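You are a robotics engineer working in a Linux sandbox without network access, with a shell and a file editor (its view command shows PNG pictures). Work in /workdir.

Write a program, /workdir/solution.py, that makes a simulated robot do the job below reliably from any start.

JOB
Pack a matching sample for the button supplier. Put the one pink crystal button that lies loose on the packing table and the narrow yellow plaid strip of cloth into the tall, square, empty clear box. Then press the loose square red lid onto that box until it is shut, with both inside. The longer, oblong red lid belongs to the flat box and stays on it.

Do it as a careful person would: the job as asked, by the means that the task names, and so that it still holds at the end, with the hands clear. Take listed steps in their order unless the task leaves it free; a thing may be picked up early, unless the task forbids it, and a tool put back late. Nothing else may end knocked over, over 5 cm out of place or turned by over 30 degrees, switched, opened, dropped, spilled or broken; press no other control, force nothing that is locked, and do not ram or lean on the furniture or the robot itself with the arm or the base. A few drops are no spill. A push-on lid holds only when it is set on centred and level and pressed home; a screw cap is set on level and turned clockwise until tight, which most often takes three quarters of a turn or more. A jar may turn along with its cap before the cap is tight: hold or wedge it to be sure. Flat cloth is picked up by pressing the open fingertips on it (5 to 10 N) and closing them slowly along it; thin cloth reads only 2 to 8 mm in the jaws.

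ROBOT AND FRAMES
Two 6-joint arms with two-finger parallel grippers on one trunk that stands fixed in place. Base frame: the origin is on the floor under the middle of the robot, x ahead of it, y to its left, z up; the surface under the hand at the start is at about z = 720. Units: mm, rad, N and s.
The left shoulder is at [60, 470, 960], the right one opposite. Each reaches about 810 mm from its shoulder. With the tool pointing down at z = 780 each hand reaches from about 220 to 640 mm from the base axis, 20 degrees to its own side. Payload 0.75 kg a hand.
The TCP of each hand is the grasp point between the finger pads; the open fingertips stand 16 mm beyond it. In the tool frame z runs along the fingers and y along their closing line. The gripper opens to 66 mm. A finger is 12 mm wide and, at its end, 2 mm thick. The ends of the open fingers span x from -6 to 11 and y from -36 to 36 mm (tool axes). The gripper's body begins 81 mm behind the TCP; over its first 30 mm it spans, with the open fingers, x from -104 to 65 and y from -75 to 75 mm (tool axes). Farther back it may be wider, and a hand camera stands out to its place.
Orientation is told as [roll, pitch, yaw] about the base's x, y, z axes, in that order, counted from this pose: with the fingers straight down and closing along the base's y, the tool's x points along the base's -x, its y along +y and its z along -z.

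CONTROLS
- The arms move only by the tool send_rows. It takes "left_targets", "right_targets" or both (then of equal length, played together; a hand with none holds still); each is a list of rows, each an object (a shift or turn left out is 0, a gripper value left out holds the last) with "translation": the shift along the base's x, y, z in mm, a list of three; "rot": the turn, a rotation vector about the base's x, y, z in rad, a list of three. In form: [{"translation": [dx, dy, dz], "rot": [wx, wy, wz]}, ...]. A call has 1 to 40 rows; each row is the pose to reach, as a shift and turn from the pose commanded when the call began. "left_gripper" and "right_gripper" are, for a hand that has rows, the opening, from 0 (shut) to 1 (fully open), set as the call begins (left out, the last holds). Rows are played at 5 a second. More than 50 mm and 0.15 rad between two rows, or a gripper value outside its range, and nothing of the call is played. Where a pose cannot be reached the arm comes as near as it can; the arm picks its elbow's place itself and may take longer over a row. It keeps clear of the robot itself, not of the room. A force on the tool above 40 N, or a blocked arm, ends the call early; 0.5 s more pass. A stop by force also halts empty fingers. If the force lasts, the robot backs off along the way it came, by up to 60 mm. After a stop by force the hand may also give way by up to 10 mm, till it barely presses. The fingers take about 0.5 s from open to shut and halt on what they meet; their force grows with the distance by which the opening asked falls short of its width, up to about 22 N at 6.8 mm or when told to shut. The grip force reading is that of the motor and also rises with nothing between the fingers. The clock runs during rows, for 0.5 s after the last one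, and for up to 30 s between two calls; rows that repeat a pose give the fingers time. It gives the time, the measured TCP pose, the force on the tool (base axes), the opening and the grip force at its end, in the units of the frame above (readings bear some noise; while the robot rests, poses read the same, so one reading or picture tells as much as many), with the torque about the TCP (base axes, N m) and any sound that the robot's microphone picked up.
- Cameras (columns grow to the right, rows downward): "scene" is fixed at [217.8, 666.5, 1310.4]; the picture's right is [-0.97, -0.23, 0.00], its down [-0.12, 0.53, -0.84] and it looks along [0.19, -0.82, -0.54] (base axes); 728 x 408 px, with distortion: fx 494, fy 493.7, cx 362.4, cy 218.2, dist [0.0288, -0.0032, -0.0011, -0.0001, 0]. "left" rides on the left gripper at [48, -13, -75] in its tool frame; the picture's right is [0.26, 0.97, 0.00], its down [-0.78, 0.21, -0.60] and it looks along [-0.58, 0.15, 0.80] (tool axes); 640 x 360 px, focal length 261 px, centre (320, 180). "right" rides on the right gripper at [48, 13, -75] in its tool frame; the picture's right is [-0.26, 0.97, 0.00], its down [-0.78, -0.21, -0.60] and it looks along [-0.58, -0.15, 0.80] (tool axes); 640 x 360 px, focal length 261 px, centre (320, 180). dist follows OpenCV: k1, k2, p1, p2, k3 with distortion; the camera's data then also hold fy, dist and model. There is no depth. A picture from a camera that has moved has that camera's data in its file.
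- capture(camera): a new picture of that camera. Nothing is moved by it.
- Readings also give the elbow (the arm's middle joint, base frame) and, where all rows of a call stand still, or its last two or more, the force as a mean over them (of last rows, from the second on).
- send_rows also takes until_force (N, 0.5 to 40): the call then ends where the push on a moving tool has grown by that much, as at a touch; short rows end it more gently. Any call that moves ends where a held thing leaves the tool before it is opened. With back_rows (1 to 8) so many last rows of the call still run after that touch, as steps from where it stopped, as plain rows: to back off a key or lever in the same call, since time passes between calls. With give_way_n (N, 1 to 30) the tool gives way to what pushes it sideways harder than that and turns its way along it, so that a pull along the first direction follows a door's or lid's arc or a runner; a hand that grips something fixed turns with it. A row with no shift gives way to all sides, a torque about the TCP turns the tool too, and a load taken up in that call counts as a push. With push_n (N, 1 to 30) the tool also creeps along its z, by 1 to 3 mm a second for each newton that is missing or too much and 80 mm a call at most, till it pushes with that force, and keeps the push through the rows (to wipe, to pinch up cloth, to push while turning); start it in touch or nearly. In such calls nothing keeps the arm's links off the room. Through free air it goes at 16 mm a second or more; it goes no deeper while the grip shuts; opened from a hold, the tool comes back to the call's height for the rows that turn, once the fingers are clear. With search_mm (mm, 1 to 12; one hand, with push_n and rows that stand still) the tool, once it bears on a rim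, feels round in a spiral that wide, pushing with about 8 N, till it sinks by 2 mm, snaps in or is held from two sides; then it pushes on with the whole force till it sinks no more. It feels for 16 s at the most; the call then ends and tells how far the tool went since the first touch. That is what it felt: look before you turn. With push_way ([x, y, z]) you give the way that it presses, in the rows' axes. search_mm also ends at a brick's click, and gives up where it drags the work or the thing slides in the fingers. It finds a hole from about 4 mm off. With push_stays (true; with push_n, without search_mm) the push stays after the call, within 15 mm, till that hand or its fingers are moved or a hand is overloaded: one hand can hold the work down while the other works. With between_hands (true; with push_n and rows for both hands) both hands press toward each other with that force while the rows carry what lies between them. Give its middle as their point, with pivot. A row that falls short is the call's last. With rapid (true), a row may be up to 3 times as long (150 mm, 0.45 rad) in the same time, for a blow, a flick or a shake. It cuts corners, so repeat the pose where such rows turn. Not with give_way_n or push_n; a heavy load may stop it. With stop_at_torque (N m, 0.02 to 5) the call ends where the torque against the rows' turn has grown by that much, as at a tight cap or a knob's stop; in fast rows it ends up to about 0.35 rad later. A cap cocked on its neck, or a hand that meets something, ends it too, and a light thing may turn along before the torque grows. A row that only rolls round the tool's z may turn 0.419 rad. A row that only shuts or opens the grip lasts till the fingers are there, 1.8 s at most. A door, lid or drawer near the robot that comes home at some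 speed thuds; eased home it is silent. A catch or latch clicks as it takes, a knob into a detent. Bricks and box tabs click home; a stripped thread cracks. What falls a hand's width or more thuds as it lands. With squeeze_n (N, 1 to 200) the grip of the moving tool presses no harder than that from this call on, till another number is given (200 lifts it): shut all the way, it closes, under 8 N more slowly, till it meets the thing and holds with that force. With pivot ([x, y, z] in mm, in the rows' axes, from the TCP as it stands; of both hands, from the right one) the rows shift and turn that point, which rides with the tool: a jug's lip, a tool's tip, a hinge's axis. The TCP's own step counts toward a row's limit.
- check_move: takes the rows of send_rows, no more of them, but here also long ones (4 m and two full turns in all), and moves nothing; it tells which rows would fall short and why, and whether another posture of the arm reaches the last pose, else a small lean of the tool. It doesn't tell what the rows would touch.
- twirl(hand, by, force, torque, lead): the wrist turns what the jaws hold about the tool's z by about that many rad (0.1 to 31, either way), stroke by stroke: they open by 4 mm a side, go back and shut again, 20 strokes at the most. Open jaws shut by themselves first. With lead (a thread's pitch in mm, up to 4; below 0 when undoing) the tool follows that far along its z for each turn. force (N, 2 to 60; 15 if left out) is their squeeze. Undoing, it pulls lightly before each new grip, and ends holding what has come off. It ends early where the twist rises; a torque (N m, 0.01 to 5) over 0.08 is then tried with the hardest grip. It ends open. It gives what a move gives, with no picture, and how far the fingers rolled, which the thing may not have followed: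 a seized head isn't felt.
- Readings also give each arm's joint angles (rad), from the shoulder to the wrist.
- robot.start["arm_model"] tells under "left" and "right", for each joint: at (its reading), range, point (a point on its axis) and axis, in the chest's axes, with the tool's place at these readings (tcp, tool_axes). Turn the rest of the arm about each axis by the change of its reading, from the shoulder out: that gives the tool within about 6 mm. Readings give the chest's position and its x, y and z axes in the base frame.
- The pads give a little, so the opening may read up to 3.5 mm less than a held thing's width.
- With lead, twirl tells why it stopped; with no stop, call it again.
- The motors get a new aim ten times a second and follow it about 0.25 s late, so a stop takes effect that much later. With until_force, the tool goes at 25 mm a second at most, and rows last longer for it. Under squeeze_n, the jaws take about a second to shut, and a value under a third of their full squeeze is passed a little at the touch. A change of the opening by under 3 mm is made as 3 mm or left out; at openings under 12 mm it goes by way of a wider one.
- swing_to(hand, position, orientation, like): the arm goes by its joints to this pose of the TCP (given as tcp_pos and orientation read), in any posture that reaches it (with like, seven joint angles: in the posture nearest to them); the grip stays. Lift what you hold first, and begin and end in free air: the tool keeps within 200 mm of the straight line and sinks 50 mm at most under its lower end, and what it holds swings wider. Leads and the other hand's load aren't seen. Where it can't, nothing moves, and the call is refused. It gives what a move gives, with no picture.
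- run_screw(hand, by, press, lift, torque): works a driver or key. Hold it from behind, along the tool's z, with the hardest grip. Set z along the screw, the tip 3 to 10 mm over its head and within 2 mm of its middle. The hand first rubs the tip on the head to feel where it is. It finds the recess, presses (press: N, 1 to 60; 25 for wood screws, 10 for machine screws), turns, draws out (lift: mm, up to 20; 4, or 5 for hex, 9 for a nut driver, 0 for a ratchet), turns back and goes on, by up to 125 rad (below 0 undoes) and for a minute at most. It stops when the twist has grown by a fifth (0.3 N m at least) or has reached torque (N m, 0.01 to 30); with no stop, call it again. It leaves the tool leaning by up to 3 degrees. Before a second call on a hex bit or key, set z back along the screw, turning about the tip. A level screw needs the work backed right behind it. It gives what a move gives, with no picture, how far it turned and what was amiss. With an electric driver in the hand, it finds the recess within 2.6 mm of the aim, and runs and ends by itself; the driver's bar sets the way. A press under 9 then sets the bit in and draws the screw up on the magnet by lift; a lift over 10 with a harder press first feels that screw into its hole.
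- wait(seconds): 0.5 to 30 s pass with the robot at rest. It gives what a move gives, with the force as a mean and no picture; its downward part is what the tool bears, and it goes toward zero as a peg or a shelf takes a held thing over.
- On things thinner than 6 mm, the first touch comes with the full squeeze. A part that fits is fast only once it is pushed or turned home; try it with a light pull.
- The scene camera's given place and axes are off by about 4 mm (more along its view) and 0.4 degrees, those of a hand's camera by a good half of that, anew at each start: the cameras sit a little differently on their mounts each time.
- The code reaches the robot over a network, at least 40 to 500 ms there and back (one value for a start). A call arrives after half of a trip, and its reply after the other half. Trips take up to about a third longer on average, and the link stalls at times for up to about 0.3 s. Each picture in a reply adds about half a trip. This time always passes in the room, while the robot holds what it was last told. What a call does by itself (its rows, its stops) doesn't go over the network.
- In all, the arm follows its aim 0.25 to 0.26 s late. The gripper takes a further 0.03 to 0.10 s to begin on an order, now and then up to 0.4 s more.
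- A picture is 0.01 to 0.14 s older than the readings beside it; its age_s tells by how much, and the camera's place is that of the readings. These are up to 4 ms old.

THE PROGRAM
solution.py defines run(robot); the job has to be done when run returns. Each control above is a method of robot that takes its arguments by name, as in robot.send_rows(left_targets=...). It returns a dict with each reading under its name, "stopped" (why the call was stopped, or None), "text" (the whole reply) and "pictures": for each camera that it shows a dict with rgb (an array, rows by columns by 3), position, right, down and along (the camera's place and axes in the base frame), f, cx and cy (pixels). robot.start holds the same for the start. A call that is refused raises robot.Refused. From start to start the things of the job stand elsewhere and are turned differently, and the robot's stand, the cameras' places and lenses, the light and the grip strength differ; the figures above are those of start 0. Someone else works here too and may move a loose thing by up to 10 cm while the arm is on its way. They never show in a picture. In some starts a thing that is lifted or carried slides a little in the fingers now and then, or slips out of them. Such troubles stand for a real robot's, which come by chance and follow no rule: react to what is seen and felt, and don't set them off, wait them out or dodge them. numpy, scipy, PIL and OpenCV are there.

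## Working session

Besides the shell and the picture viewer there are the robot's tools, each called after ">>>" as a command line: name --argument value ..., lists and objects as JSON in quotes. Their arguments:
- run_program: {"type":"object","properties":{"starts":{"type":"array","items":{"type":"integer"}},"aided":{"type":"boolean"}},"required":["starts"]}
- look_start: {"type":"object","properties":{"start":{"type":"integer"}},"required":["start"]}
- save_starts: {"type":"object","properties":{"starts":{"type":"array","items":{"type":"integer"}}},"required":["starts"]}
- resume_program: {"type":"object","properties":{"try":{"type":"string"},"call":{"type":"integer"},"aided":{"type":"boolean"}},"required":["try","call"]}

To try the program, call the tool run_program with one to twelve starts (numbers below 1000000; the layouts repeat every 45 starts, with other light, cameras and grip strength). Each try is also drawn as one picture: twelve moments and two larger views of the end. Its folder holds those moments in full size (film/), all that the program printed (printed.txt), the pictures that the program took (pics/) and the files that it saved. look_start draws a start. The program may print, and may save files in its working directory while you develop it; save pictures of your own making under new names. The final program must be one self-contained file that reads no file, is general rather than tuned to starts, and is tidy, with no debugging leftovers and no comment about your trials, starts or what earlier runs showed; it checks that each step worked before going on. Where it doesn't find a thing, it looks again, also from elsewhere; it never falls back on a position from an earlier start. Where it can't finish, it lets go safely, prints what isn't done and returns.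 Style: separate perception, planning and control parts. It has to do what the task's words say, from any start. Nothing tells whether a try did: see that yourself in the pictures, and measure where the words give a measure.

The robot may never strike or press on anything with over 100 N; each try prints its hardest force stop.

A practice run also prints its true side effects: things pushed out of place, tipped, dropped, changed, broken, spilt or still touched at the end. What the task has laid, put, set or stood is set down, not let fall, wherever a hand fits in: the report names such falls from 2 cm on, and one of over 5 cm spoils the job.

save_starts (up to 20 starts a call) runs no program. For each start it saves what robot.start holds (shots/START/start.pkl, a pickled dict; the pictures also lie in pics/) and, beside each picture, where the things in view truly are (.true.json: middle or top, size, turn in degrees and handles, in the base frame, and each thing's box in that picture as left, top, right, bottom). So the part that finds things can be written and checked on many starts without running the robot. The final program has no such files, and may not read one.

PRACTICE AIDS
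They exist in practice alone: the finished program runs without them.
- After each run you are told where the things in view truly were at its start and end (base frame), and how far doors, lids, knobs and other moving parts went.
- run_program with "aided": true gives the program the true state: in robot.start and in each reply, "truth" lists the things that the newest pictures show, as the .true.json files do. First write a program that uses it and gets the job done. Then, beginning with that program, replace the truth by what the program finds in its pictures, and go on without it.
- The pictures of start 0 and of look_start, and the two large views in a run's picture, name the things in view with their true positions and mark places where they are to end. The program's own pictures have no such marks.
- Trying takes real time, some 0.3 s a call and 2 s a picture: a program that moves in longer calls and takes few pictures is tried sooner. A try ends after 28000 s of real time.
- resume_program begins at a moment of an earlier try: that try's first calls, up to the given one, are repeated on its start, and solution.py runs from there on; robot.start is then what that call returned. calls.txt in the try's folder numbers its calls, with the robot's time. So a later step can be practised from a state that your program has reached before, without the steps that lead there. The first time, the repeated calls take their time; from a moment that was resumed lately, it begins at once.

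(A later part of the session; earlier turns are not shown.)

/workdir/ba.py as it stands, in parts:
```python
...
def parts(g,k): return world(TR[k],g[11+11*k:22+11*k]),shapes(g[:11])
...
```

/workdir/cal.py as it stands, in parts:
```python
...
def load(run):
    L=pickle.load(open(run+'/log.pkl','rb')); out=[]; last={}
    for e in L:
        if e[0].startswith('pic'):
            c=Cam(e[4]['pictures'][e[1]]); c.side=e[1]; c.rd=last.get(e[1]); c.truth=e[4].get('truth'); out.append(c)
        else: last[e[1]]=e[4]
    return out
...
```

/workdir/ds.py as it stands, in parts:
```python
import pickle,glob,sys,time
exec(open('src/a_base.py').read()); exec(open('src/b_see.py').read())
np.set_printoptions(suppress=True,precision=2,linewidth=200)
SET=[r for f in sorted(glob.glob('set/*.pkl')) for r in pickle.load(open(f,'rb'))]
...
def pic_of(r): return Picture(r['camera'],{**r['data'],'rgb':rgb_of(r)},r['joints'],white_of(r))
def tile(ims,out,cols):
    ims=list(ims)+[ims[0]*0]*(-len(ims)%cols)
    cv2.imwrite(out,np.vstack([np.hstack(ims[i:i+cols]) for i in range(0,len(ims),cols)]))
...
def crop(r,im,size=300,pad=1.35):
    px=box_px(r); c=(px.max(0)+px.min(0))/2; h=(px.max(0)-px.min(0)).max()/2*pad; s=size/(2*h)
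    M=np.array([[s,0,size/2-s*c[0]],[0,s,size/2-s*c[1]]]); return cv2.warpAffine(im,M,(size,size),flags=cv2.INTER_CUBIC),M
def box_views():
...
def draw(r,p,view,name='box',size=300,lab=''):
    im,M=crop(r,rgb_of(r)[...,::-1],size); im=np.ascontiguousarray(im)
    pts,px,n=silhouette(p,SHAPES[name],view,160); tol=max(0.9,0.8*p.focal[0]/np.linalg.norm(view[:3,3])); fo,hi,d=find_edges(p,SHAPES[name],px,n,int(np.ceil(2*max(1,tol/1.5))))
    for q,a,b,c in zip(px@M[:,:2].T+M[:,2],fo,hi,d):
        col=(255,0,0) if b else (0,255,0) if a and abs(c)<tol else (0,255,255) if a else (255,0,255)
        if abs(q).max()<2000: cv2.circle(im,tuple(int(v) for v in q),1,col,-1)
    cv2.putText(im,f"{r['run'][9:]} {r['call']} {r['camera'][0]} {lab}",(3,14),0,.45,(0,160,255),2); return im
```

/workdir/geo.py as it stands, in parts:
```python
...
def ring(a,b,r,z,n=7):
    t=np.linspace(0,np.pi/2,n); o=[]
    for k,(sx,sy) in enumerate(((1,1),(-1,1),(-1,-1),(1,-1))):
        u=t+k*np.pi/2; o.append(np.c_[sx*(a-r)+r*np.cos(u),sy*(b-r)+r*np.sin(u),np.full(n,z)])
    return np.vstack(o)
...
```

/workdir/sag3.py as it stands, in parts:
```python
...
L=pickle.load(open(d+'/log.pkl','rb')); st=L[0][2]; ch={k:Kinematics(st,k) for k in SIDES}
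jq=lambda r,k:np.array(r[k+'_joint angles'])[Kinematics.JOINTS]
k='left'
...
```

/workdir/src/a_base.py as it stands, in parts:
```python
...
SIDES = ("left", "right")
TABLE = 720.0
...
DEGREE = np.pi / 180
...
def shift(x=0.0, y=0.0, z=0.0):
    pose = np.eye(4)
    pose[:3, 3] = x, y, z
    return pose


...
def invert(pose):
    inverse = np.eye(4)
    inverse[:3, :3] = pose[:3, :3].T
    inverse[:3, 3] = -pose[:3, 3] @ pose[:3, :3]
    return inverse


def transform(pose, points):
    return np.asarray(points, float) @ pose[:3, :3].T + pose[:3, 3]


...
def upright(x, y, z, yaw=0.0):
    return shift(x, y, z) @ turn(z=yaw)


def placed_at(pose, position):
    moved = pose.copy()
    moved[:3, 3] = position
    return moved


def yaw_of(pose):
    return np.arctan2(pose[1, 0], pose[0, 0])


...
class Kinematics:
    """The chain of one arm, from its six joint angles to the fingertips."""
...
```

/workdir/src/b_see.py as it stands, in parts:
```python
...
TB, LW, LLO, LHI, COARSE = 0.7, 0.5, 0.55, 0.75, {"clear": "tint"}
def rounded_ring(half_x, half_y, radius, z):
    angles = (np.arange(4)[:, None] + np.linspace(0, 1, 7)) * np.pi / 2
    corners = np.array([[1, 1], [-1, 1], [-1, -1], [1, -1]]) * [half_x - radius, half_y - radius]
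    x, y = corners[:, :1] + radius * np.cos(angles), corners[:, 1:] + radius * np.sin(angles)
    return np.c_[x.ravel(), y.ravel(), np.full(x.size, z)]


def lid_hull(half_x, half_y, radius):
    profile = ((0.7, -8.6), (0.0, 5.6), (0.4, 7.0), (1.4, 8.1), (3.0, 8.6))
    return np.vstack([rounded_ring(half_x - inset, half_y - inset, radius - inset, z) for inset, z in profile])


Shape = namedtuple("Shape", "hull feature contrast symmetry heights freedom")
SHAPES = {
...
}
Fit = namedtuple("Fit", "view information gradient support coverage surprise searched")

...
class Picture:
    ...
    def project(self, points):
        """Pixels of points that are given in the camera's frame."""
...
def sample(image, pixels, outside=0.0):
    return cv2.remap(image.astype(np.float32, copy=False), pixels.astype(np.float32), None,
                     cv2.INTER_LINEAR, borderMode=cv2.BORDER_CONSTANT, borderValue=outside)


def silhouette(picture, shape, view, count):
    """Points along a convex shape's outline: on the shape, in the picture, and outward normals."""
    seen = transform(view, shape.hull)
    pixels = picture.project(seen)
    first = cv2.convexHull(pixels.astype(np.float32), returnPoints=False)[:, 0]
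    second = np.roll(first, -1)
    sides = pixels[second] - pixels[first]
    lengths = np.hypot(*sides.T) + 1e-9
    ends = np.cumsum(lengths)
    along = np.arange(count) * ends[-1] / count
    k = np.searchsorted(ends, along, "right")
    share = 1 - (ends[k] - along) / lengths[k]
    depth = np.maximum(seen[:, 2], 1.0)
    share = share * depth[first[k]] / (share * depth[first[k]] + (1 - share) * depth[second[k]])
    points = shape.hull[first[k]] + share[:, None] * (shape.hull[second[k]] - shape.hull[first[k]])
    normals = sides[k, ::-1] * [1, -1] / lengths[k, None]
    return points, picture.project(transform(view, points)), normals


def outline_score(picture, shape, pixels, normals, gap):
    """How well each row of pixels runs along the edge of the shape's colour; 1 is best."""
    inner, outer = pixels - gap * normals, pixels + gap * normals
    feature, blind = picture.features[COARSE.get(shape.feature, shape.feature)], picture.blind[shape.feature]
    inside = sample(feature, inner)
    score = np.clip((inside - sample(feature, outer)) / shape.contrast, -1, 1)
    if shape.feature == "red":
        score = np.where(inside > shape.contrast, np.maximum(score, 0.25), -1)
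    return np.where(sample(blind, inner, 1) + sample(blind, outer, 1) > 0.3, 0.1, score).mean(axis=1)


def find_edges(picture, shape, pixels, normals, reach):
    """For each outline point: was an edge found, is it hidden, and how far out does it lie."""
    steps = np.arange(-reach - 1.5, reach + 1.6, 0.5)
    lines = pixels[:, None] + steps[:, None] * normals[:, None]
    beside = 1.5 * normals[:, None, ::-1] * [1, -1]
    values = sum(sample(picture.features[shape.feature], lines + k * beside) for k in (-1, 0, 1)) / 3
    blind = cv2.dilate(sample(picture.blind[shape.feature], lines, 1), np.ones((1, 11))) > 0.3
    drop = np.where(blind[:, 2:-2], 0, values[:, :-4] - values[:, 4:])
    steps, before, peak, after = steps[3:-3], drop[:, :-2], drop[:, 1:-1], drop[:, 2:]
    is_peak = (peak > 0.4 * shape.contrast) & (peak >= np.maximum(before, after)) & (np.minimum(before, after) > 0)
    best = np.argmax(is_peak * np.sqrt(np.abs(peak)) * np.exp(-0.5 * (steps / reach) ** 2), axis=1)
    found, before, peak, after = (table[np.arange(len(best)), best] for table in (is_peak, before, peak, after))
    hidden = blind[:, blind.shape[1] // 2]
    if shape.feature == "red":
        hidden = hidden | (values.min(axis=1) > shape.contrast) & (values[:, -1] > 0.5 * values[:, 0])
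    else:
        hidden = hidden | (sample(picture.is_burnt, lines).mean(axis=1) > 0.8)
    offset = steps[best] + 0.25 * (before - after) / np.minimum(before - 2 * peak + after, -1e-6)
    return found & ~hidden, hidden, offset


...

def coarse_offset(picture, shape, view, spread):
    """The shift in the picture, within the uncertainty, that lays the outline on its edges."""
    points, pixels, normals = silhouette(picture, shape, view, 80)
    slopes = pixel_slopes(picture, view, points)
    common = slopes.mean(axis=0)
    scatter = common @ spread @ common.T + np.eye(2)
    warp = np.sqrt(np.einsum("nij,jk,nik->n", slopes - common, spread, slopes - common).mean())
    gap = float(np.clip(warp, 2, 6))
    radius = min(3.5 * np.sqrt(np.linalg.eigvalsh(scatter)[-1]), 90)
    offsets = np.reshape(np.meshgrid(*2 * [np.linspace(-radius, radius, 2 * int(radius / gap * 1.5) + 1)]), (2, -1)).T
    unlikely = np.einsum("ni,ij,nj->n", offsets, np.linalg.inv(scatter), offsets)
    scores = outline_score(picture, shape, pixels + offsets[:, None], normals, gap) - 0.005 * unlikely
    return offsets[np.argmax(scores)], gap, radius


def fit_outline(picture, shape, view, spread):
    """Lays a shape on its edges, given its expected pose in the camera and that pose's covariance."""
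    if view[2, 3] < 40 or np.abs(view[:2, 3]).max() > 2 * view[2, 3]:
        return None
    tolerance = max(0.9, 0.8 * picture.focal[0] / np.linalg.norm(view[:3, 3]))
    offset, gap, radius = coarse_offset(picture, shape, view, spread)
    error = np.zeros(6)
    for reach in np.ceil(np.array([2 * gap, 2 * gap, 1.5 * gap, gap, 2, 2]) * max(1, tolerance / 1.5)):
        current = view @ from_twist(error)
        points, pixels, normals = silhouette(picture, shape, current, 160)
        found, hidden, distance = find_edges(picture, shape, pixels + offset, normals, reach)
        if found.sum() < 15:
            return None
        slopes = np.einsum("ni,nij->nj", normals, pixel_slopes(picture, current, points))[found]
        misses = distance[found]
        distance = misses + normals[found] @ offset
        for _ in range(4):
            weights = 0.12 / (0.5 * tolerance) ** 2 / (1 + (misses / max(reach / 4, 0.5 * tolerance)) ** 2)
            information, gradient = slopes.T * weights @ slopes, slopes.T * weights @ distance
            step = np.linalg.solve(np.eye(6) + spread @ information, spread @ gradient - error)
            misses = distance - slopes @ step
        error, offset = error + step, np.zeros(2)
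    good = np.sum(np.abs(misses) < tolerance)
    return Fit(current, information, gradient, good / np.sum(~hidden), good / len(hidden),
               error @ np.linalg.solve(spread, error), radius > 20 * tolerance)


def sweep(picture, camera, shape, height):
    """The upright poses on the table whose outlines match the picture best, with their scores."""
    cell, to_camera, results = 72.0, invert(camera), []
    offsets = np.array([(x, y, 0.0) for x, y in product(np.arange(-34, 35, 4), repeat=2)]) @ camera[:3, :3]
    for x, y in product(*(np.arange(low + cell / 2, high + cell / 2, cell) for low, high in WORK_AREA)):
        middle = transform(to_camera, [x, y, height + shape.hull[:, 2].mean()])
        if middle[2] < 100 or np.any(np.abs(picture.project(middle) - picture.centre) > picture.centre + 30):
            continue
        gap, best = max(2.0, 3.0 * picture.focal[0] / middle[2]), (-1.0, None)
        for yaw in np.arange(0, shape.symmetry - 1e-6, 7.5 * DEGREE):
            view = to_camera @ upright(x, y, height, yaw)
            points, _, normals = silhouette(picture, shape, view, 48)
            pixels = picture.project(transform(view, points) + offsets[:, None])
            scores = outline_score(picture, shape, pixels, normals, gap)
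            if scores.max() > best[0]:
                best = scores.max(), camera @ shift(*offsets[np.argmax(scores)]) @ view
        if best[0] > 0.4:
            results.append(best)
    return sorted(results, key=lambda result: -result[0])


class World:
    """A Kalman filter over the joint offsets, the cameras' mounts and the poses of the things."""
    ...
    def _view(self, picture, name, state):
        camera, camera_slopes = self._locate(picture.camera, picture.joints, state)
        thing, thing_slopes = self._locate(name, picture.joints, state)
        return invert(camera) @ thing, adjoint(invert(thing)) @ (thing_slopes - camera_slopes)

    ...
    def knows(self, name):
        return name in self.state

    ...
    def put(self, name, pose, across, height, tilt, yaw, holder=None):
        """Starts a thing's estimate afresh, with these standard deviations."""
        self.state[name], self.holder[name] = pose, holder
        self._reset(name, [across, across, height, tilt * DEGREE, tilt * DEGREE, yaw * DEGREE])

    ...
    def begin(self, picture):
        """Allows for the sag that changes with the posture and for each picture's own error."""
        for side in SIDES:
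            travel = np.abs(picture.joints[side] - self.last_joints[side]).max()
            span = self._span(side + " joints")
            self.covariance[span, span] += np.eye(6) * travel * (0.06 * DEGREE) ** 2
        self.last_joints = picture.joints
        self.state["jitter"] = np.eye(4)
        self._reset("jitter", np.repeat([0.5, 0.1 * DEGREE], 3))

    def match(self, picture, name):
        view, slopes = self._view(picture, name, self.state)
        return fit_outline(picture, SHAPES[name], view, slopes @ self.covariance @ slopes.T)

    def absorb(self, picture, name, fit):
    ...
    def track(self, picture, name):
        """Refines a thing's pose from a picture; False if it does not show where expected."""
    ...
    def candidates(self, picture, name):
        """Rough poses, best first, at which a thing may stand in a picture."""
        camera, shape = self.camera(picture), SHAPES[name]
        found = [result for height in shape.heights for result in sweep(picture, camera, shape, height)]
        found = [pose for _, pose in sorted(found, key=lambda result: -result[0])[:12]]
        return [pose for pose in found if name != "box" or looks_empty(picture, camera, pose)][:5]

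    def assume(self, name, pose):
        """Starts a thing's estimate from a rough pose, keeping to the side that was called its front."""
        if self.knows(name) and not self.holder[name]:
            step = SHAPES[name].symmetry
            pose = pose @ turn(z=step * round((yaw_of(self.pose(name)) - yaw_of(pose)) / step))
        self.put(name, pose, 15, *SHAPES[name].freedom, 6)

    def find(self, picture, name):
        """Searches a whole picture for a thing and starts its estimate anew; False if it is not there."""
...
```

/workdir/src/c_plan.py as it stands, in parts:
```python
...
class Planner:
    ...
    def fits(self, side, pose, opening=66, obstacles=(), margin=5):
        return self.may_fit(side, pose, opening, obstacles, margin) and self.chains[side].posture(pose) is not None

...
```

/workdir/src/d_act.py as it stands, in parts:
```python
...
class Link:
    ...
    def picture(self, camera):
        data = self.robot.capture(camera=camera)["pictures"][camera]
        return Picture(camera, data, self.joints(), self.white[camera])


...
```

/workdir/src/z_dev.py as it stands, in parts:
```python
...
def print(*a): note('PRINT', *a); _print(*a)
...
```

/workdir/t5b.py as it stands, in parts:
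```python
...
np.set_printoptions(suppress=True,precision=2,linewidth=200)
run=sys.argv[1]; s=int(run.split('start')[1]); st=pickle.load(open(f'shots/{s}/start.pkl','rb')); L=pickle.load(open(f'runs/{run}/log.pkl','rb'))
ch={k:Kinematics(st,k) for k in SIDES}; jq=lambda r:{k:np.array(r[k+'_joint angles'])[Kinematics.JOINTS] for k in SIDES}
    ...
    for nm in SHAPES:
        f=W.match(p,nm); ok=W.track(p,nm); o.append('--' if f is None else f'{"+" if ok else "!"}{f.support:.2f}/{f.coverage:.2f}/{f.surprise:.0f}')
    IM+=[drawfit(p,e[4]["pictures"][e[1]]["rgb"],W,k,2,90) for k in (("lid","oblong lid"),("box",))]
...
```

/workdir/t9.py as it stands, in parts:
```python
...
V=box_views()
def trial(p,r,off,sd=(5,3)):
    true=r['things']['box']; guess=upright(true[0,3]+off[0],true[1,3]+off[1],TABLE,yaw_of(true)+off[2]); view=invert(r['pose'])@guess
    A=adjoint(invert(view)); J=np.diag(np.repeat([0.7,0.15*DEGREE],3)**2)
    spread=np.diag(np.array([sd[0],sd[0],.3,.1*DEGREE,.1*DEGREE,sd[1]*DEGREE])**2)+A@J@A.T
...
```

View /workdir/v/a.png

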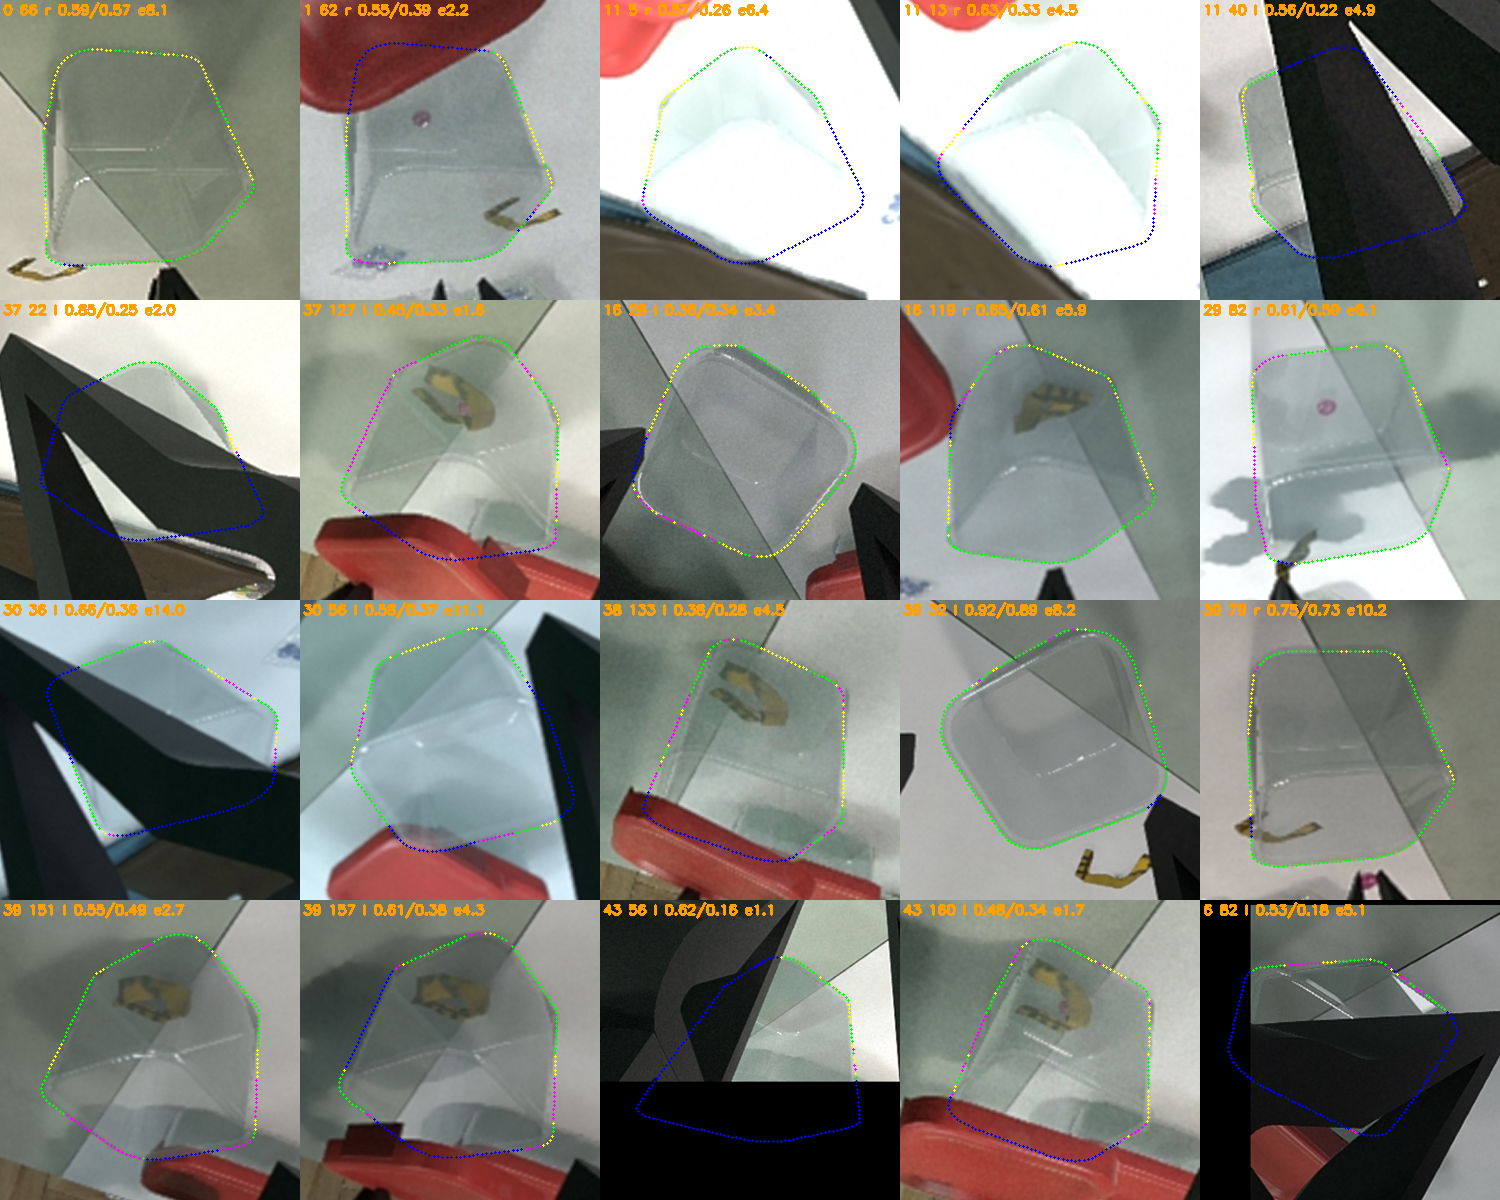

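```bash
cd /workdir && python3 - <<'E'
s=open('src/b_see.py').read()
a=s.index('Shape = namedtuple'); b=s.index('Fit = namedtuple')
s=s[:a]+'''def make_shape(parts, *traits):
    return Shape(parts, np.vstack(parts), *traits)


Shape = namedtuple("Shape", "parts hull feature contrast symmetry heights freedom")
BOX_FLANGE = np.vstack([rounded_ring(59, 59, 26.5, 91.8), rounded_ring(59, 59, 26.5, 89.8)])
BOX_BODY = np.vstack([rounded_ring(55, 55, 23, 89.8), rounded_ring(49.1, 49.1, 21.5, 1.5)])
SHAPES = {
    "lid": make_shape([lid_hull(62.3, 62.3, 28.6)], "red", 0.15, np.pi / 2, TABLE + np.array([9, 40, 70, 96]), (14, 8)),
    "oblong lid": make_shape([lid_hull(84.8, 48.8, 29.4)], "red", 0.15, np.pi, [TABLE + 59.5], (1, 0.3)),
    "box": make_shape([BOX_FLANGE, BOX_BODY], "clear", 0.04, np.pi / 2, [TABLE], (0.3, 0.1)),
}
'''+s[b:]
a=s.index('def silhouette'); b=s.index('def outline_score')
s=s[:a]+'''def silhouette(picture, hull, view, count):
    """Points along a convex body's outline: on the body, in the picture, and outward normals."""
    seen = transform(view, hull)
    pixels = picture.project(seen)
    first = cv2.convexHull(pixels.astype(np.float32), returnPoints=False)[:, 0]
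    second = np.roll(first, -1)
    sides = pixels[second] - pixels[first]
    lengths = np.hypot(*sides.T) + 1e-9
    ends = np.cumsum(lengths)
    along = np.arange(count) * ends[-1] / count
    k = np.searchsorted(ends, along, "right")
    share = 1 - (ends[k] - along) / lengths[k]
    depth = np.maximum(seen[:, 2], 1.0)
    share = share * depth[first[k]] / (share * depth[first[k]] + (1 - share) * depth[second[k]])
    points = hull[first[k]] + share[:, None] * (hull[second[k]] - hull[first[k]])
    normals = sides[k, ::-1] * [1, -1] / lengths[k, None]
    return points, picture.project(transform(view, points)), normals


def beyond(ring, pixels):
    """How far pixels lie outside a silhouette."""
    _, rim, normals = ring
    return (pixels @ normals.T - np.sum(rim * normals, axis=1)).max(axis=1)


def outline(picture, shape, view):
    """The silhouette of a shape that is made of several convex parts."""
    rings = [silhouette(picture, part, view, 40 + 120 // len(shape.parts)) for part in shape.parts]
    points, pixels, normals = (np.vstack(column) for column in zip(*rings))
    outer = np.all([beyond(ring, pixels) > -0.05 for ring in rings], axis=0)
    return points[outer], pixels[outer], normals[outer]


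'''+s[b:]
s=s.replace('silhouette(picture, shape, view, 80)','silhouette(picture, shape.hull, view, 80)').replace('silhouette(picture, shape, view, 48)','silhouette(picture, shape.hull, view, 48)')
s=s.replace('silhouette(picture, shape, current, 160)','outline(picture, shape, current)')
s=s.replace('''    values = sum(sample(picture.features[shape.feature], lines + k * beside) for k in (-1, 0, 1)) / 3
''','''    values = np.mean([sample(picture.features[shape.feature], lines + k * beside) for k in range(-NT, NT + 1)], axis=0)
''')
s=s.replace('TB, LW,','NT, TOL = 2, 1.3\nTB, LW,')
s=s.replace('tolerance = max(0.9,','tolerance = max(0.9 if shape.feature == "red" else TOL,')
open('src/b_see.py','w').write(s)
d=open('ds.py').read()
d=d.replace("silhouette(p,SHAPES[name],view,160); tol=max(0.9,","outline(p,SHAPES[name],view); tol=max(1.3,")
open('ds.py','w').write(d)
E
cat > t11.py <<'E'
__name__='x'; exec(open('t9.py').read())
PS=[(r,pic_of(r)) for r in V[::4]]
def ev(lab):
    rs=np.random.RandomState(0); P=np.array([trial(p,r,rs.randn(3)*[3,3,2*DEGREE]) for r,p in PS]); s=P[:,1]>.2
    print(lab,'support',P[s,0].mean().round(3),'cov',P[:,1].mean().round(3),'err',np.percentile(P[s,4],[50,80]))
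def setbox(fh=59,fr=26.5,z0=89.8,z1=91.8,wt=55,wr=23,wb=49.1,br=21.5,zb=1.5):
    SHAPES['box']=make_shape([np.vstack([rounded_ring(fh,fh,fr,z1),rounded_ring(fh,fh,fr,z0)]),np.vstack([rounded_ring(wt,wt,wr,z0),rounded_ring(wb,wb,br,zb)])],*SHAPES['box'][2:])
for kw in [{},dict(wt=53.5),dict(wt=56.5),dict(wt=58),dict(wr=20),dict(wr=26),dict(wb=48),dict(wb=50),dict(fh=58.3),dict(fh=59.7),dict(z0=87),dict(z0=91),dict(zb=0),dict(zb=3),dict(br=19),dict(br=24),dict(fr=24),dict(fr=29)]:
    setbox(**kw); ev(kw)
setbox()
for NT in (1,3): ev(f'NT{NT}')
E
time python3 t11.py
```

```text
{} support 0.895 cov 0.6 err [1.19 2.7 ]
{'wt': 53.5} support 0.873 cov 0.592 err [1.17 2.58]
{'wt': 56.5} support 0.878 cov 0.588 err [1.33 3.42]
{'wt': 58} support 0.838 cov 0.563 err [1.33 3.37]
{'wr': 20} support 0.889 cov 0.598 err [1.19 2.79]
{'wr': 26} support 0.886 cov 0.599 err [1.19 2.58]
{'wb': 48} support 0.841 cov 0.564 err [1.32 2.85]
{'wb': 50} support 0.897 cov 0.6 err [1.42 3.43]
{'fh': 58.3} support 0.855 cov 0.578 err [1.45 2.85]
{'fh': 59.7} support 0.883 cov 0.59 err [1.25 2.59]
{'z0': 87} support 0.892 cov 0.601 err [1.18 2.77]
{'z0': 91} support 0.89 cov 0.598 err [1.21 2.64]
{'zb': 0} support 0.893 cov 0.599 err [1.36 3.21]
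{'zb': 3} support 0.888 cov 0.597 err [1.18 2.85]
{'br': 19} support 0.896 cov 0.6 err [1.28 3.29]
{'br': 24} support 0.877 cov 0.59 err [1.2  2.55]
{'fr': 24} support 0.886 cov 0.594 err [1.16 2.63]
{'fr': 29} support 0.869 cov 0.586 err [1.27 2.63]
NT1 support 0.886 cov 0.598 err [1.2  2.57]
NT3 support 0.894 cov 0.6 err [1.24 2.85]
real	0m18.093s
user	0m17.453s
sys	0m0.831s
```

```bash
cd /workdir && python3 - <<'E'
s=open('src/b_see.py').read()
a=s.index('def outline(');b=s.index('def outline_score')
s=s[:a]+'''def outline(picture, shape, view, cover):
    """The silhouette of a shape made of convex parts, less what lies near or behind a covering body."""
    rings = [silhouette(picture, part, view, 40 + 120 // len(shape.parts)) for part in shape.parts]
    points, pixels, normals = (np.vstack(column) for column in zip(*rings))
    keep = np.all([beyond(ring, pixels) > -0.05 for ring in rings], axis=0)
    if cover is not None:
        keep &= beyond(silhouette(picture, cover, view, 40), pixels) > 5 * picture.focal[0] / view[2, 3]
    return points[keep], pixels[keep], normals[keep]


'''+s[b:]
s=s.replace('def coarse_offset(picture, shape, view, spread):','def coarse_offset(picture, shape, view, spread, ring):')
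s=s.replace('points, pixels, normals = silhouette(picture, shape.hull, view, 80)','points, pixels, normals = (column[::2] for column in ring)')
s=s.replace('def fit_outline(picture, shape, view, spread):','def fit_outline(picture, shape, view, spread, cover=None):')
s=s.replace('''    offset, gap, radius = coarse_offset(picture, shape, view, spread)
''','''    ring = outline(picture, shape, view, cover)
    if len(ring[0]) < 30:
        return None
    offset, gap, radius = coarse_offset(picture, shape, view, spread, ring)
''')
s=s.replace('outline(picture, shape, current)','outline(picture, shape, current, cover)')
s=s.replace('''        return fit_outline(picture, SHAPES[name], view, slopes @ self.covariance @ slopes.T)
''','''        cover = None
        if name == "oblong lid" and self.knows("lid"):
            cover = transform(invert(view) @ self._view(picture, "lid", self.state)[0], SHAPES["lid"].hull)
        return fit_outline(picture, SHAPES[name], view, slopes @ self.covariance @ slopes.T, cover)
''')
open('src/b_see.py','w').write(s)
d=open('ds.py').read()
d=d.replace("outline(p,SHAPES[name],view)","outline(p,SHAPES[name],view,None)")
open('ds.py','w').write(d)
E
cat > t12.py <<'E'
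# whole filter, unaided, over the logged picture sequences
exec(open('ds.py').read())
import itertools
VERB='v' in sys.argv
def seq(run):
    R=[r for r in SET if r['run']==run]; st=pickle.load(open(f'runs/{run}/log.pkl','rb'))[0][2]; rs=np.random.RandomState(1)
    ch={k:Kinematics(st,k) for k in SIDES}; w=World(st,ch,{k:np.array(st[k+'_joint angles'])[Kinematics.JOINTS] for k in SIDES})
    prev={}; E={'box':[],'lid':[]}; miss=[]; fits={}
    _m=w.match
    def m(p,n):
        f=_m(p,n); fits[n]='-' if f is None else f'{f.support:.2f}/{f.coverage:.2f}/{f.surprise:.0f}'; return f
    w.match=m
    for k,r in enumerate(R):
        p=pic_of(r); w.begin(p); T=r['truth']; fits.clear()
        if k==0:
            for n in SHAPES:
                if not w.find(p,n):
                    miss.append('scene:'+n)
                    for pose in w.candidates(p,n)[:1]: w.assume(n,pose)
            if VERB: print({n:w.pose(n)[:3,3] for n in SHAPES if w.knows(n)},fits)
            prev=dict(T); continue
        for n in ('box','lid'):
            if n in r['fresh'] and n in prev and (np.abs(np.array(T[n]['centre'])-prev[n]['centre']).max()>1 or abs(T[n]['yaw']-prev[n]['yaw'])>1):
                t=r['things'][n]
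                if n=='box': w.put(n,upright(*T[n]['centre'][:2]+rs.randn(2)*4,TABLE,yaw_of(t)+rs.randn()*.04),5,.3,.1,3)
                else: w.put(n,placed_at(t,T[n]['centre']+rs.randn(3)*3),6,4,4,4)
            if n in r['fresh']: prev[n]=T[n]
        seen={n for n in SHAPES if w.track(p,n)}
        if seen: seen|={n for n in SHAPES if n not in seen and w.track(p,n)}
        if k==1 and 'lid' not in seen and w.find(p,'lid'): seen.add('lid')
        if k<6 and 'oblong lid' not in seen and w.find(p,'oblong lid'): seen.add('oblong lid')
        if k==11 and 'box' not in seen and w.find(p,'box'): seen.add('box')
        o=[]
        for n in ('box','lid'):
            if n in seen:
                e=w.pose(n)[:3,3]-T[n]['centre']; e[2]*=n=='lid'; o.append(f'{n}{e.round(1)}')
                if k>=15: E[n].append(np.linalg.norm(e))
        if (run,r['call']) in BV and 'box' not in seen and not r['shut']: miss.append(f"{r['call']}{r['camera'][0]}:{fits.get('box')}")
        if VERB: print(r['call'],r['camera'],fits,*o,w.pose('oblong lid')[:3,3] if w.knows('oblong lid') else '')
    ob=w.pose('oblong lid')[:3,3]-R[0]['truth']['oblong lid']['centre'] if w.knows('oblong lid') and 'oblong lid' in R[0]['truth'] else ''
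    print(run[4:],'box',np.percentile(E['box'],[50,90,100]) if E['box'] else '-','lid',np.percentile(E['lid'],[50,90,100]) if E['lid'] else '-','obl',ob,'miss',*[x for x in miss if x[-1]!='-'])
def clear_view(r):
    p=pic_of(r); px=silhouette(p,SHAPES['box'].hull,invert(r['pose'])@r['things']['box'],60)[1]; return sample(p.is_plain,px[None]).mean()>.55
runs=[x for x in sorted({r['run'] for r in SET}) if len(sys.argv)<2 or any(x.endswith('start'+a) for a in sys.argv[1:])]
BV={(r['run'],r['call']) for r in box_views() if r['run'] in runs and clear_view(r)}
for run in runs: seq(run)
E
time (python3 t12.py 0 1 11 37 16 29 > /tmp/a & python3 t12.py 30 38 39 41 43 6 > /tmp/b; wait; cat /tmp/a /tmp/b)
```

```text
start0 box [6.17 7.15 7.29] lid [ 6.88  7.25 12.56] obl [ 6.07 -1.94  0.09] miss scene:lid scene:oblong lid
start1 box [7.39 7.74 7.88] lid [7.54 7.79 9.4 ] obl [-1.46 -6.53 -0.17] miss
start11 box [6.66 9.63 9.84] lid [ 6.96  7.86 11.22] obl [ 4.75  6.13 -0.71] miss 11r:0.63/0.19/0 67r:0.54/0.29/1 69r:0.53/0.28/2 101r:0.38/0.19/1 148l:0.51/0.34/1
start37 box [1.66 2.3  3.21] lid [2.55 5.05 5.91] obl [ 0.54 -0.89 -0.11] miss scene:box 5r:0.33/0.28/4 16l:0.43/0.26/22
start16 box [5.17 6.15 7.26] lid [8.47 8.6  8.63] obl [4.66 5.36 0.44] miss 79r:0.58/0.47/3
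start29 box [4.15 4.75 4.89] lid [ 5.07  6.18 16.88] obl [3.91 0.95 0.1 ] miss
start30 box [12.51 13.44 13.5 ] lid [14.97 15.23 15.23] obl [14.48 -4.25 -0.89] miss
start38 box [2.55 3.08 4.02] lid [4.44 5.64 7.41] obl [2.23 1.86 0.2 ] miss 22l:0.36/0.32/2 34l:0.49/0.40/4 43r:0.43/0.43/0 133l:0.55/0.38/1
start39 box [1.4  2.02 2.37] lid [2.59 3.09 7.72] obl [ 0.8  -2.73  0.8 ] miss
start41 box [1.11 1.9  4.07] lid [1.86 5.09 9.98] obl [1.66 0.87 0.06] miss
start43 box [2.85 4.06 4.4 ] lid [4.29 5.04 6.28] obl [ 1.91 -4.73 -0.24] miss scene:oblong lid 160l:0.56/0.36/2
start6 box [1.36 1.99 2.2 ] lid [1.5  3.72 6.16] obl [-1.45  0.3  -0.33] miss 16l:0.45/0.39/9
real	1m28.052s
user	2m40.241s
sys	0m1.473s
```

```bash
cd /workdir && python3 t12.py 30 v | cut -c1-200 | head -20; python3 - <<'E'
exec(open('ds.py').read())
for run in sorted({r['run'] for r in SET}):
    r=[r for r in SET if r['run']==run][-1]; print(run,r['state']['left joints']/DEGREE,r['state']['right joints']/DEGREE)
E
```

```text
{'lid': array([ 398.32, -140.08,  778.25]), 'oblong lid': array([ 442.09, -125.03,  779.56]), 'box': array([498.31,  98.05, 720.  ])} {'lid': '0.98/0.77/4', 'oblong lid': '1.00/1.00/0', 'box': '0.78/0
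5 right {'lid': '1.00/0.82/1', 'oblong lid': '0.96/0.91/6', 'box': '0.91/0.91/0'} box[ 3.5 -0.8 -0. ] lid[ 2.6 -4.9  1.5] [ 443.37 -123.64  779.26]
7 right {'lid': '0.99/0.81/5', 'oblong lid': '1.00/0.69/1', 'box': '0.54/0.14/0'} lid[ 5.5 -0.9  1. ] [ 446.01 -119.92  778.98]
9 right {'lid': '1.00/0.83/3', 'oblong lid': '1.00/0.84/1', 'box': '0.97/0.87/0'} box[ 8.8  4.4 -0. ] lid[ 8.1  0.3 -0.6] [ 448.8  -118.79  778.68]
11 right {'lid': '0.99/0.79/1', 'oblong lid': '0.98/0.93/2', 'box': '0.85/0.44/0'} box[ 9.7  4.  -0. ] lid[ 8.8 -0.1 -0.6] [ 449.89 -119.4   778.56]
13 right {'lid': '1.00/0.82/1', 'oblong lid': '1.00/1.00/2', 'box': '0.97/0.97/0'} box[10.6  5.8 -0. ] lid[ 9.7  2.  -0.5] [ 450.76 -117.4   778.54]
16 left {'lid': '0.78/0.60/2', 'oblong lid': '0.50/0.39/4', 'box': '0.94/0.15/3'} lid[ 9.1  2.6 -0.5] [ 450.14 -116.75  778.53]
18 left {'lid': '0.87/0.60/4', 'oblong lid': '0.63/0.50/6', 'box': '-'} lid[10.5 -0.2 -0.4] [ 451.92 -119.48  778.41]
20 left {'lid': '0.84/0.67/21', 'oblong lid': '0.96/0.96/4', 'box': '-'} lid[13.2 -0.9 -1. ] [ 454.85 -120.22  778.23]
22 left {'lid': '0.78/0.61/2', 'oblong lid': '0.59/0.46/2', 'box': '1.00/0.19/0'} lid[13.6 -1.4 -1. ] [ 455.23 -120.69  778.27]
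24 left {'lid': '0.68/0.53/9', 'oblong lid': '1.00/1.00/2', 'box': '1.00/0.47/2'} box[14.5  3.  -0. ] lid[13.7 -1.1 -1.5] [ 455.36 -120.01  778.1 ]
26 left {'lid': '0.82/0.23/4', 'oblong lid': '-', 'box': '0.99/0.99/6'} box[13.6  1.2 -0. ] [ 455.55 -121.68  778.04]
28 left {'lid': '0.98/0.30/5', 'oblong lid': '1.00/0.94/1', 'box': '0.99/0.93/7'} box[13.2  1.7 -0. ] lid[13.5 -2.9 -1.4] [ 455.13 -121.71  778.07]
30 left {'lid': '-', 'oblong lid': '-', 'box': '0.99/0.98/4'} box[12.4  1.6 -0. ] [ 454.6  -121.75  778.09]
32 left {'lid': '-', 'oblong lid': '1.00/0.45/1', 'box': '0.92/0.90/4'} box[12.7  0.9 -0. ] [ 454.93 -122.16  777.99]
34 left {'lid': '0.94/0.42/0', 'oblong lid': '0.89/0.34/0', 'box': '0.98/0.98/1'} box[12.6  1.  -0. ] lid[13.3 -3.2 -1.4] [ 454.84 -122.    777.99]
36 left {'lid': '0.94/0.63/3', 'oblong lid': '0.76/0.76/1', 'box': '0.91/0.50/1'} box[13.4  0.4 -0. ] lid[13.9 -3.6 -1.4] [ 455.36 -122.39  778.03]
38 left {'lid': '-', 'oblong lid': '-', 'box': '0.93/0.63/1'} box[13.3 -0.1 -0. ] [ 455.36 -122.99  778.15]
40 left {'lid': '0.94/0.63/8', 'oblong lid': '0.76/0.76/1', 'box': '0.97/0.31/0'} box[13.4 -0.9 -0. ] lid[14.1 -4.9 -1.1] [ 455.41 -123.75  778.36]
42 left {'lid': '0.87/0.24/3', 'oblong lid': '-', 'box': '0.98/0.98/3'} box[13.4 -1.  -0. ] [ 455.4  -123.77  778.37]
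022_start0 [ 0.81 -0.25  0.61 -0.67 -1.93  0.62] [ 2.05  0.18 -0.34 -4.66 -1.32 -2.11]
022_start1 [-2.1  -1.05  1.14  6.33 -1.12 -0.91] [-0.93  1.08 -1.99  0.32  4.57  0.56]
022_start11 [ 0.09  0.56 -0.98 -1.76  2.68 -1.11] [ 2.09 -0.46  0.78 -3.45 -3.22 -3.35]
022_start37 [-0.27 -0.76  0.63  0.84 -0.01 -0.06] [-1.38  0.25 -0.66  3.09  1.71  3.16]
023_start16 [-1.8  -0.5   0.51  3.32  0.77 -0.7 ] [ 0.46 -0.65  0.91  0.21 -2.53  1.67]
023_start29 [-0.14 -0.22  0.14  0.83 -0.28  1.14] [-0.67 -0.72  0.77  2.43 -0.95  3.12]
023_start30 [ 1.05 -0.99  2.53 -0.85 -4.39 -1.6 ] [ 0.69 -0.56  0.84  0.96 -3.02 -0.18]
023_start38 [-0.95 -0.17  0.26  1.95  0.51 -1.79] [ 0.9  -0.07  0.41 -1.79 -1.63  1.65]
023_start39 [-0.88 -0.5   0.56  2.34 -0.47 -3.02] [ 0.46  0.12 -0.99 -1.76  1.52  1.81]
023_start41 [ 0.12 -0.22  0.46 -0.65 -0.82 -1.35] [-0.61 -0.01  0.02  1.79  0.03 -0.58]
023_start43 [ 0.37 -0.26  0.58 -0.3  -1.89 -1.74] [-0.04 -0.23  0.11  0.01  0.13  0.45]
023_start6 [-0.94 -0.16 -0.29  1.88  1.55 -2.44] [ 0.92  0.65 -0.55 -3.08  0.76  0.98]
```

```bash
cd /workdir && cat > t13.py <<'E'
exec(open('ds.py').read())
name=sys.argv[1].replace('_',' '); ims=[]
for a in sys.argv[2:]:
    s,c=a.split(':'); r=[r for r in SET if r['run'].endswith('start'+s) and r['call']==int(c)][0]; p=pic_of(r)
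    r=dict(r,things={'box':r['things'][name]@shift(z=-45*(name!='box'))}); t=r['things']['box']@shift(z=45*(name!='box')); view=invert(r['pose'])@t
    f=fit_outline(p,SHAPES[name],view,np.diag(np.repeat([4,2*DEGREE],3)**2))
    ims.append(draw(r,p,f.view if f else view,name,380,f'{f.support:.2f}/{f.coverage:.2f}' if f else ''))
tile(ims,'v/a.png',4)
E
python3 t13.py lid 30:16 30:22 30:24 30:20; cp v/a.png v/b.png; python3 t13.py box 38:43 38:34 37:5 16:79; python3 -c "
import cv2,numpy as np;cv2.imwrite('v/a.png',np.vstack([cv2.imread('v/b.png'),cv2.imread('v/a.png')]))"
```

```text
(no output)
```

View /workdir/v/a.png

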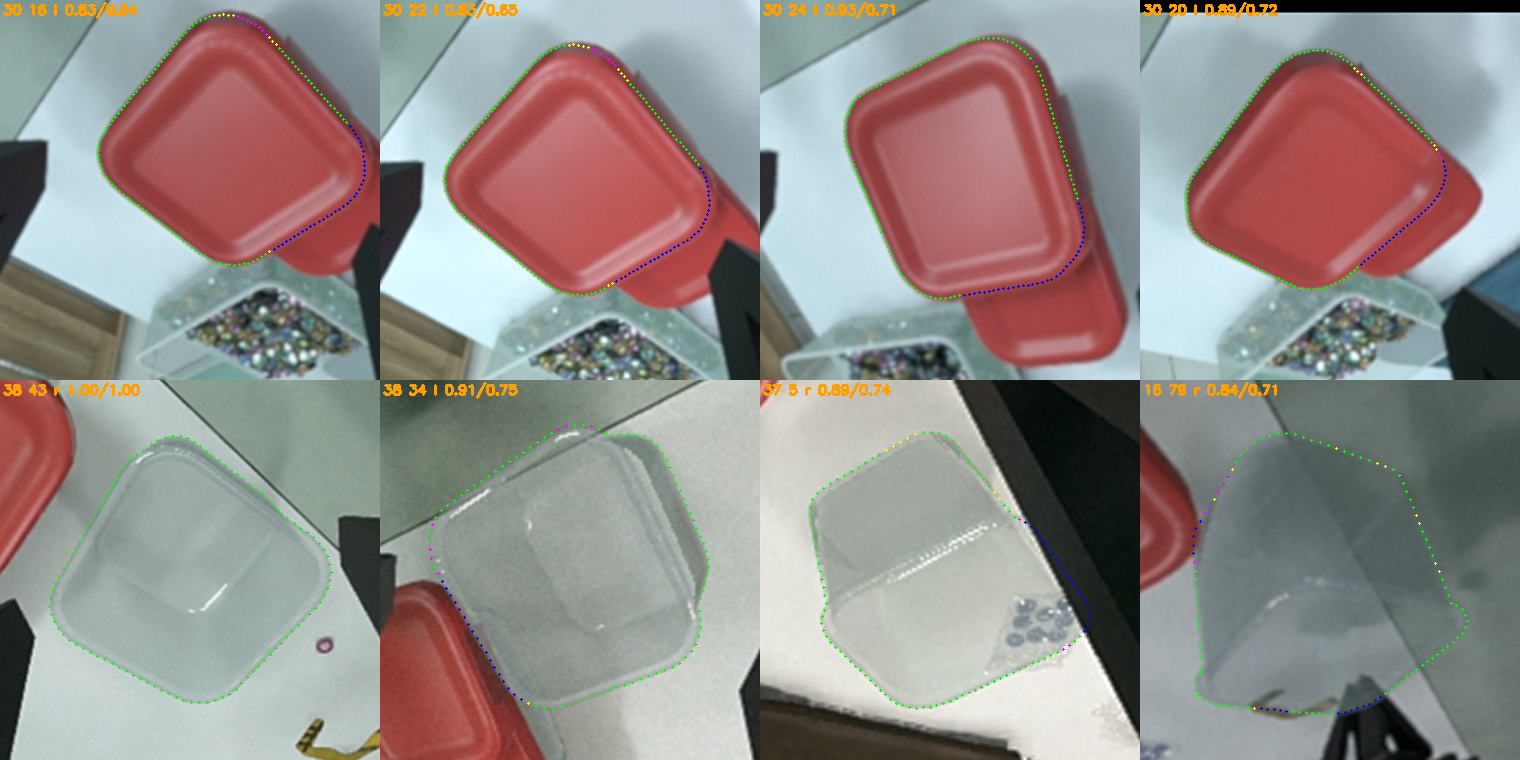

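```bash
cd /workdir && python3 - <<'E'
s=open('src/b_see.py').read()
s=s.replace('''        cover = None
        if name == "oblong lid" and self.knows("lid"):
            cover = transform(invert(view) @ self._view(picture, "lid", self.state)[0], SHAPES["lid"].hull)
''','''        cover, neighbour = None, {"lid": "oblong lid", "oblong lid": "lid"}.get(name)
        if self.knows(neighbour):
            cover = transform(invert(view) @ self._view(picture, neighbour, self.state)[0], SHAPES[neighbour].hull)
''')
s=s.replace('(0.06 * DEGREE) ** 2','(PN * DEGREE) ** 2').replace('np.repeat([0.5, 0.1 * DEGREE], 3))','np.repeat([JT, JR * DEGREE], 3))')
s=s.replace('NT, TOL = 2, 1.3','NT, TOL, PN, JT, JR = 2, 1.3, 0.06, 0.5, 0.1')
open('src/b_see.py','w').write(s)
t=open('t12.py').read()
t=t.replace("VERB='v' in sys.argv","VERB='v' in sys.argv\nfor a in sys.argv:\n    if '=' in a: exec(a)\nSUP=[]")
t=t.replace("        if VERB: print(r['call']","        SUP.extend([float(v) for v in fits[n].split('/')] for n in seen)\n        if VERB: print(r['call']")
t+="\nprint(len(SUP),np.mean(SUP,0),np.percentile(np.array(SUP)[:,2],[50,90,99]))\n"
open('t12.py','w').write(t)
E
time (python3 t12.py 30 38 37 11 16 > /tmp/a & python3 t12.py 30 38 37 11 16 PN=0.12 JT=1.0 JR=0.15 > /tmp/b; wait; cat /tmp/a /tmp/b)
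```

```text
start11 box [ 6.81  9.89 10.05] lid [ 7.04  8.01 11.22] obl [ 5.03  6.1  -0.84] miss 11r:0.62/0.20/0 67r:0.57/0.31/1 101r:0.42/0.22/1 148l:0.49/0.32/1
start37 box [1.93 2.47 3.41] lid [2.8  5.37 6.11] obl [ 0.5  -1.52 -0.09] miss scene:box 5r:0.34/0.29/4 16l:0.40/0.24/22 127l:0.59/0.40/1
start16 box [4.3  6.36 6.79] lid [6.28 7.01 8.02] obl [ 5.15  3.92 -0.3 ] miss
start30 box [11.73 12.94 12.96] lid [14.49 14.77 14.77] obl [13.7  -4.52 -0.91] miss
start38 box [2.81 3.14 3.38] lid [4.76 5.24 7.49] obl [ 3.7   2.02 -0.12] miss 133l:0.55/0.37/1
468 [0.95 0.77 1.3 ] [ 1.    3.   10.33]
start11 box [5.18 7.46 7.7 ] lid [5.22 5.99 9.41] obl [ 3.56  3.85 -0.75] miss 11r:0.70/0.20/0 32l:0.46/0.33/8 67r:0.58/0.32/1 101r:0.55/0.29/2 148l:0.55/0.36/2
start37 box [1.51 2.02 2.48] lid [2.59 4.9  5.79] obl [-0.08 -1.15 -0.09] miss scene:box 5r:0.34/0.29/4 16l:0.43/0.26/21 127l:0.59/0.40/1
start16 box [4.15 5.58 6.72] lid [5.32 5.97 6.42] obl [ 4.71  3.56 -0.49] miss
start30 box [10.8  11.92 11.97] lid [12.53 12.78 12.81] obl [11.69 -3.66 -0.88] miss
start38 box [3.05 3.27 3.32] lid [4.82 5.48 7.77] obl [ 3.71  1.92 -0.08] miss 133l:0.50/0.34/1
466 [0.95 0.78 1.12] [1.   3.   8.05]
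real	0m59.634s
user	1m57.454s
sys	0m1.061s
```

```bash
cd /workdir && sed -i 's/NT, TOL, PN, JT, JR = 2, 1.3, 0.06, 0.5, 0.1/NT, TOL, PN, JT, JR = 2, 1.3, 0.12, 1.0, 0.15/' src/b_see.py && cat > t14.py <<'E'
exec(open('ds.py').read())
ims=[];f2=[]
for a in sys.argv[1:]:
    s,c=a.split(':'); r=[r for r in SET if r['run'].endswith('start'+s) and r['call']==int(c)][0]; p=pic_of(r); view=invert(r['pose'])@r['things']['box']
    f=fit_outline(p,SHAPES['box'],view,np.diag(np.repeat([3,.5*DEGREE],3)**2))
    ims.append(draw(r,p,f.view if f else view,'box',380,f'{f.support:.2f}/{f.coverage:.2f}' if f else ''))
    F=p.features['clear']; f2.append(cv2.cvtColor(crop(r,np.clip(F*1000+128,0,255).astype(np.uint8),380)[0],cv2.COLOR_GRAY2BGR))
tile(ims+f2,'v/a.png',len(ims))
E
python3 t14.py 11:148 37:127 38:133 43:160; python3 t12.py 37 v | cut -c1-220 | head -8
```

```text
{'lid': array([ 442.85, -134.05,  784.15]), 'oblong lid': array([ 487.47, -121.65,  779.47]), 'box': array([ 480., -292.,  720.])} {'lid': '0.98/0.76/1', 'oblong lid': '1.00/1.00/0', 'box': '0.26/0.26/7'}
5 right {'lid': '1.00/1.00/4', 'oblong lid': '1.00/1.00/2', 'box': '0.34/0.29/4'} lid[ 0.1 -1.3 -1.3] [ 491.3  -120.49  779.32]
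7 right {'lid': '1.00/1.00/2', 'oblong lid': '1.00/0.61/0', 'box': '-'} lid[ 1.1  0.5 -1.3] [ 492.21 -118.64  779.3 ]
9 right {'lid': '1.00/1.00/2', 'oblong lid': '1.00/1.00/1', 'box': '-'} lid[-0.2 -0.2 -0.7] [ 490.96 -119.6   779.3 ]
11 right {'lid': '0.97/0.97/0', 'oblong lid': '1.00/1.00/0', 'box': '-'} lid[-0.9 -1.1 -0.7] [ 490.21 -120.64  779.31]
13 right {'lid': '1.00/1.00/0', 'oblong lid': '1.00/1.00/3', 'box': '-'} lid[-2.   0.2 -0.1] [ 489.1  -119.53  779.28]
16 left {'lid': '1.00/1.00/1', 'oblong lid': '1.00/0.76/0', 'box': '0.43/0.26/21'} lid[-1.1 -0.8 -0.2] [ 489.99 -120.49  779.27]
18 left {'lid': '1.00/1.00/3', 'oblong lid': '0.98/0.59/1', 'box': '-'} lid[-0.9 -1.1 -0.1] [ 490.1  -120.76  779.29]
```

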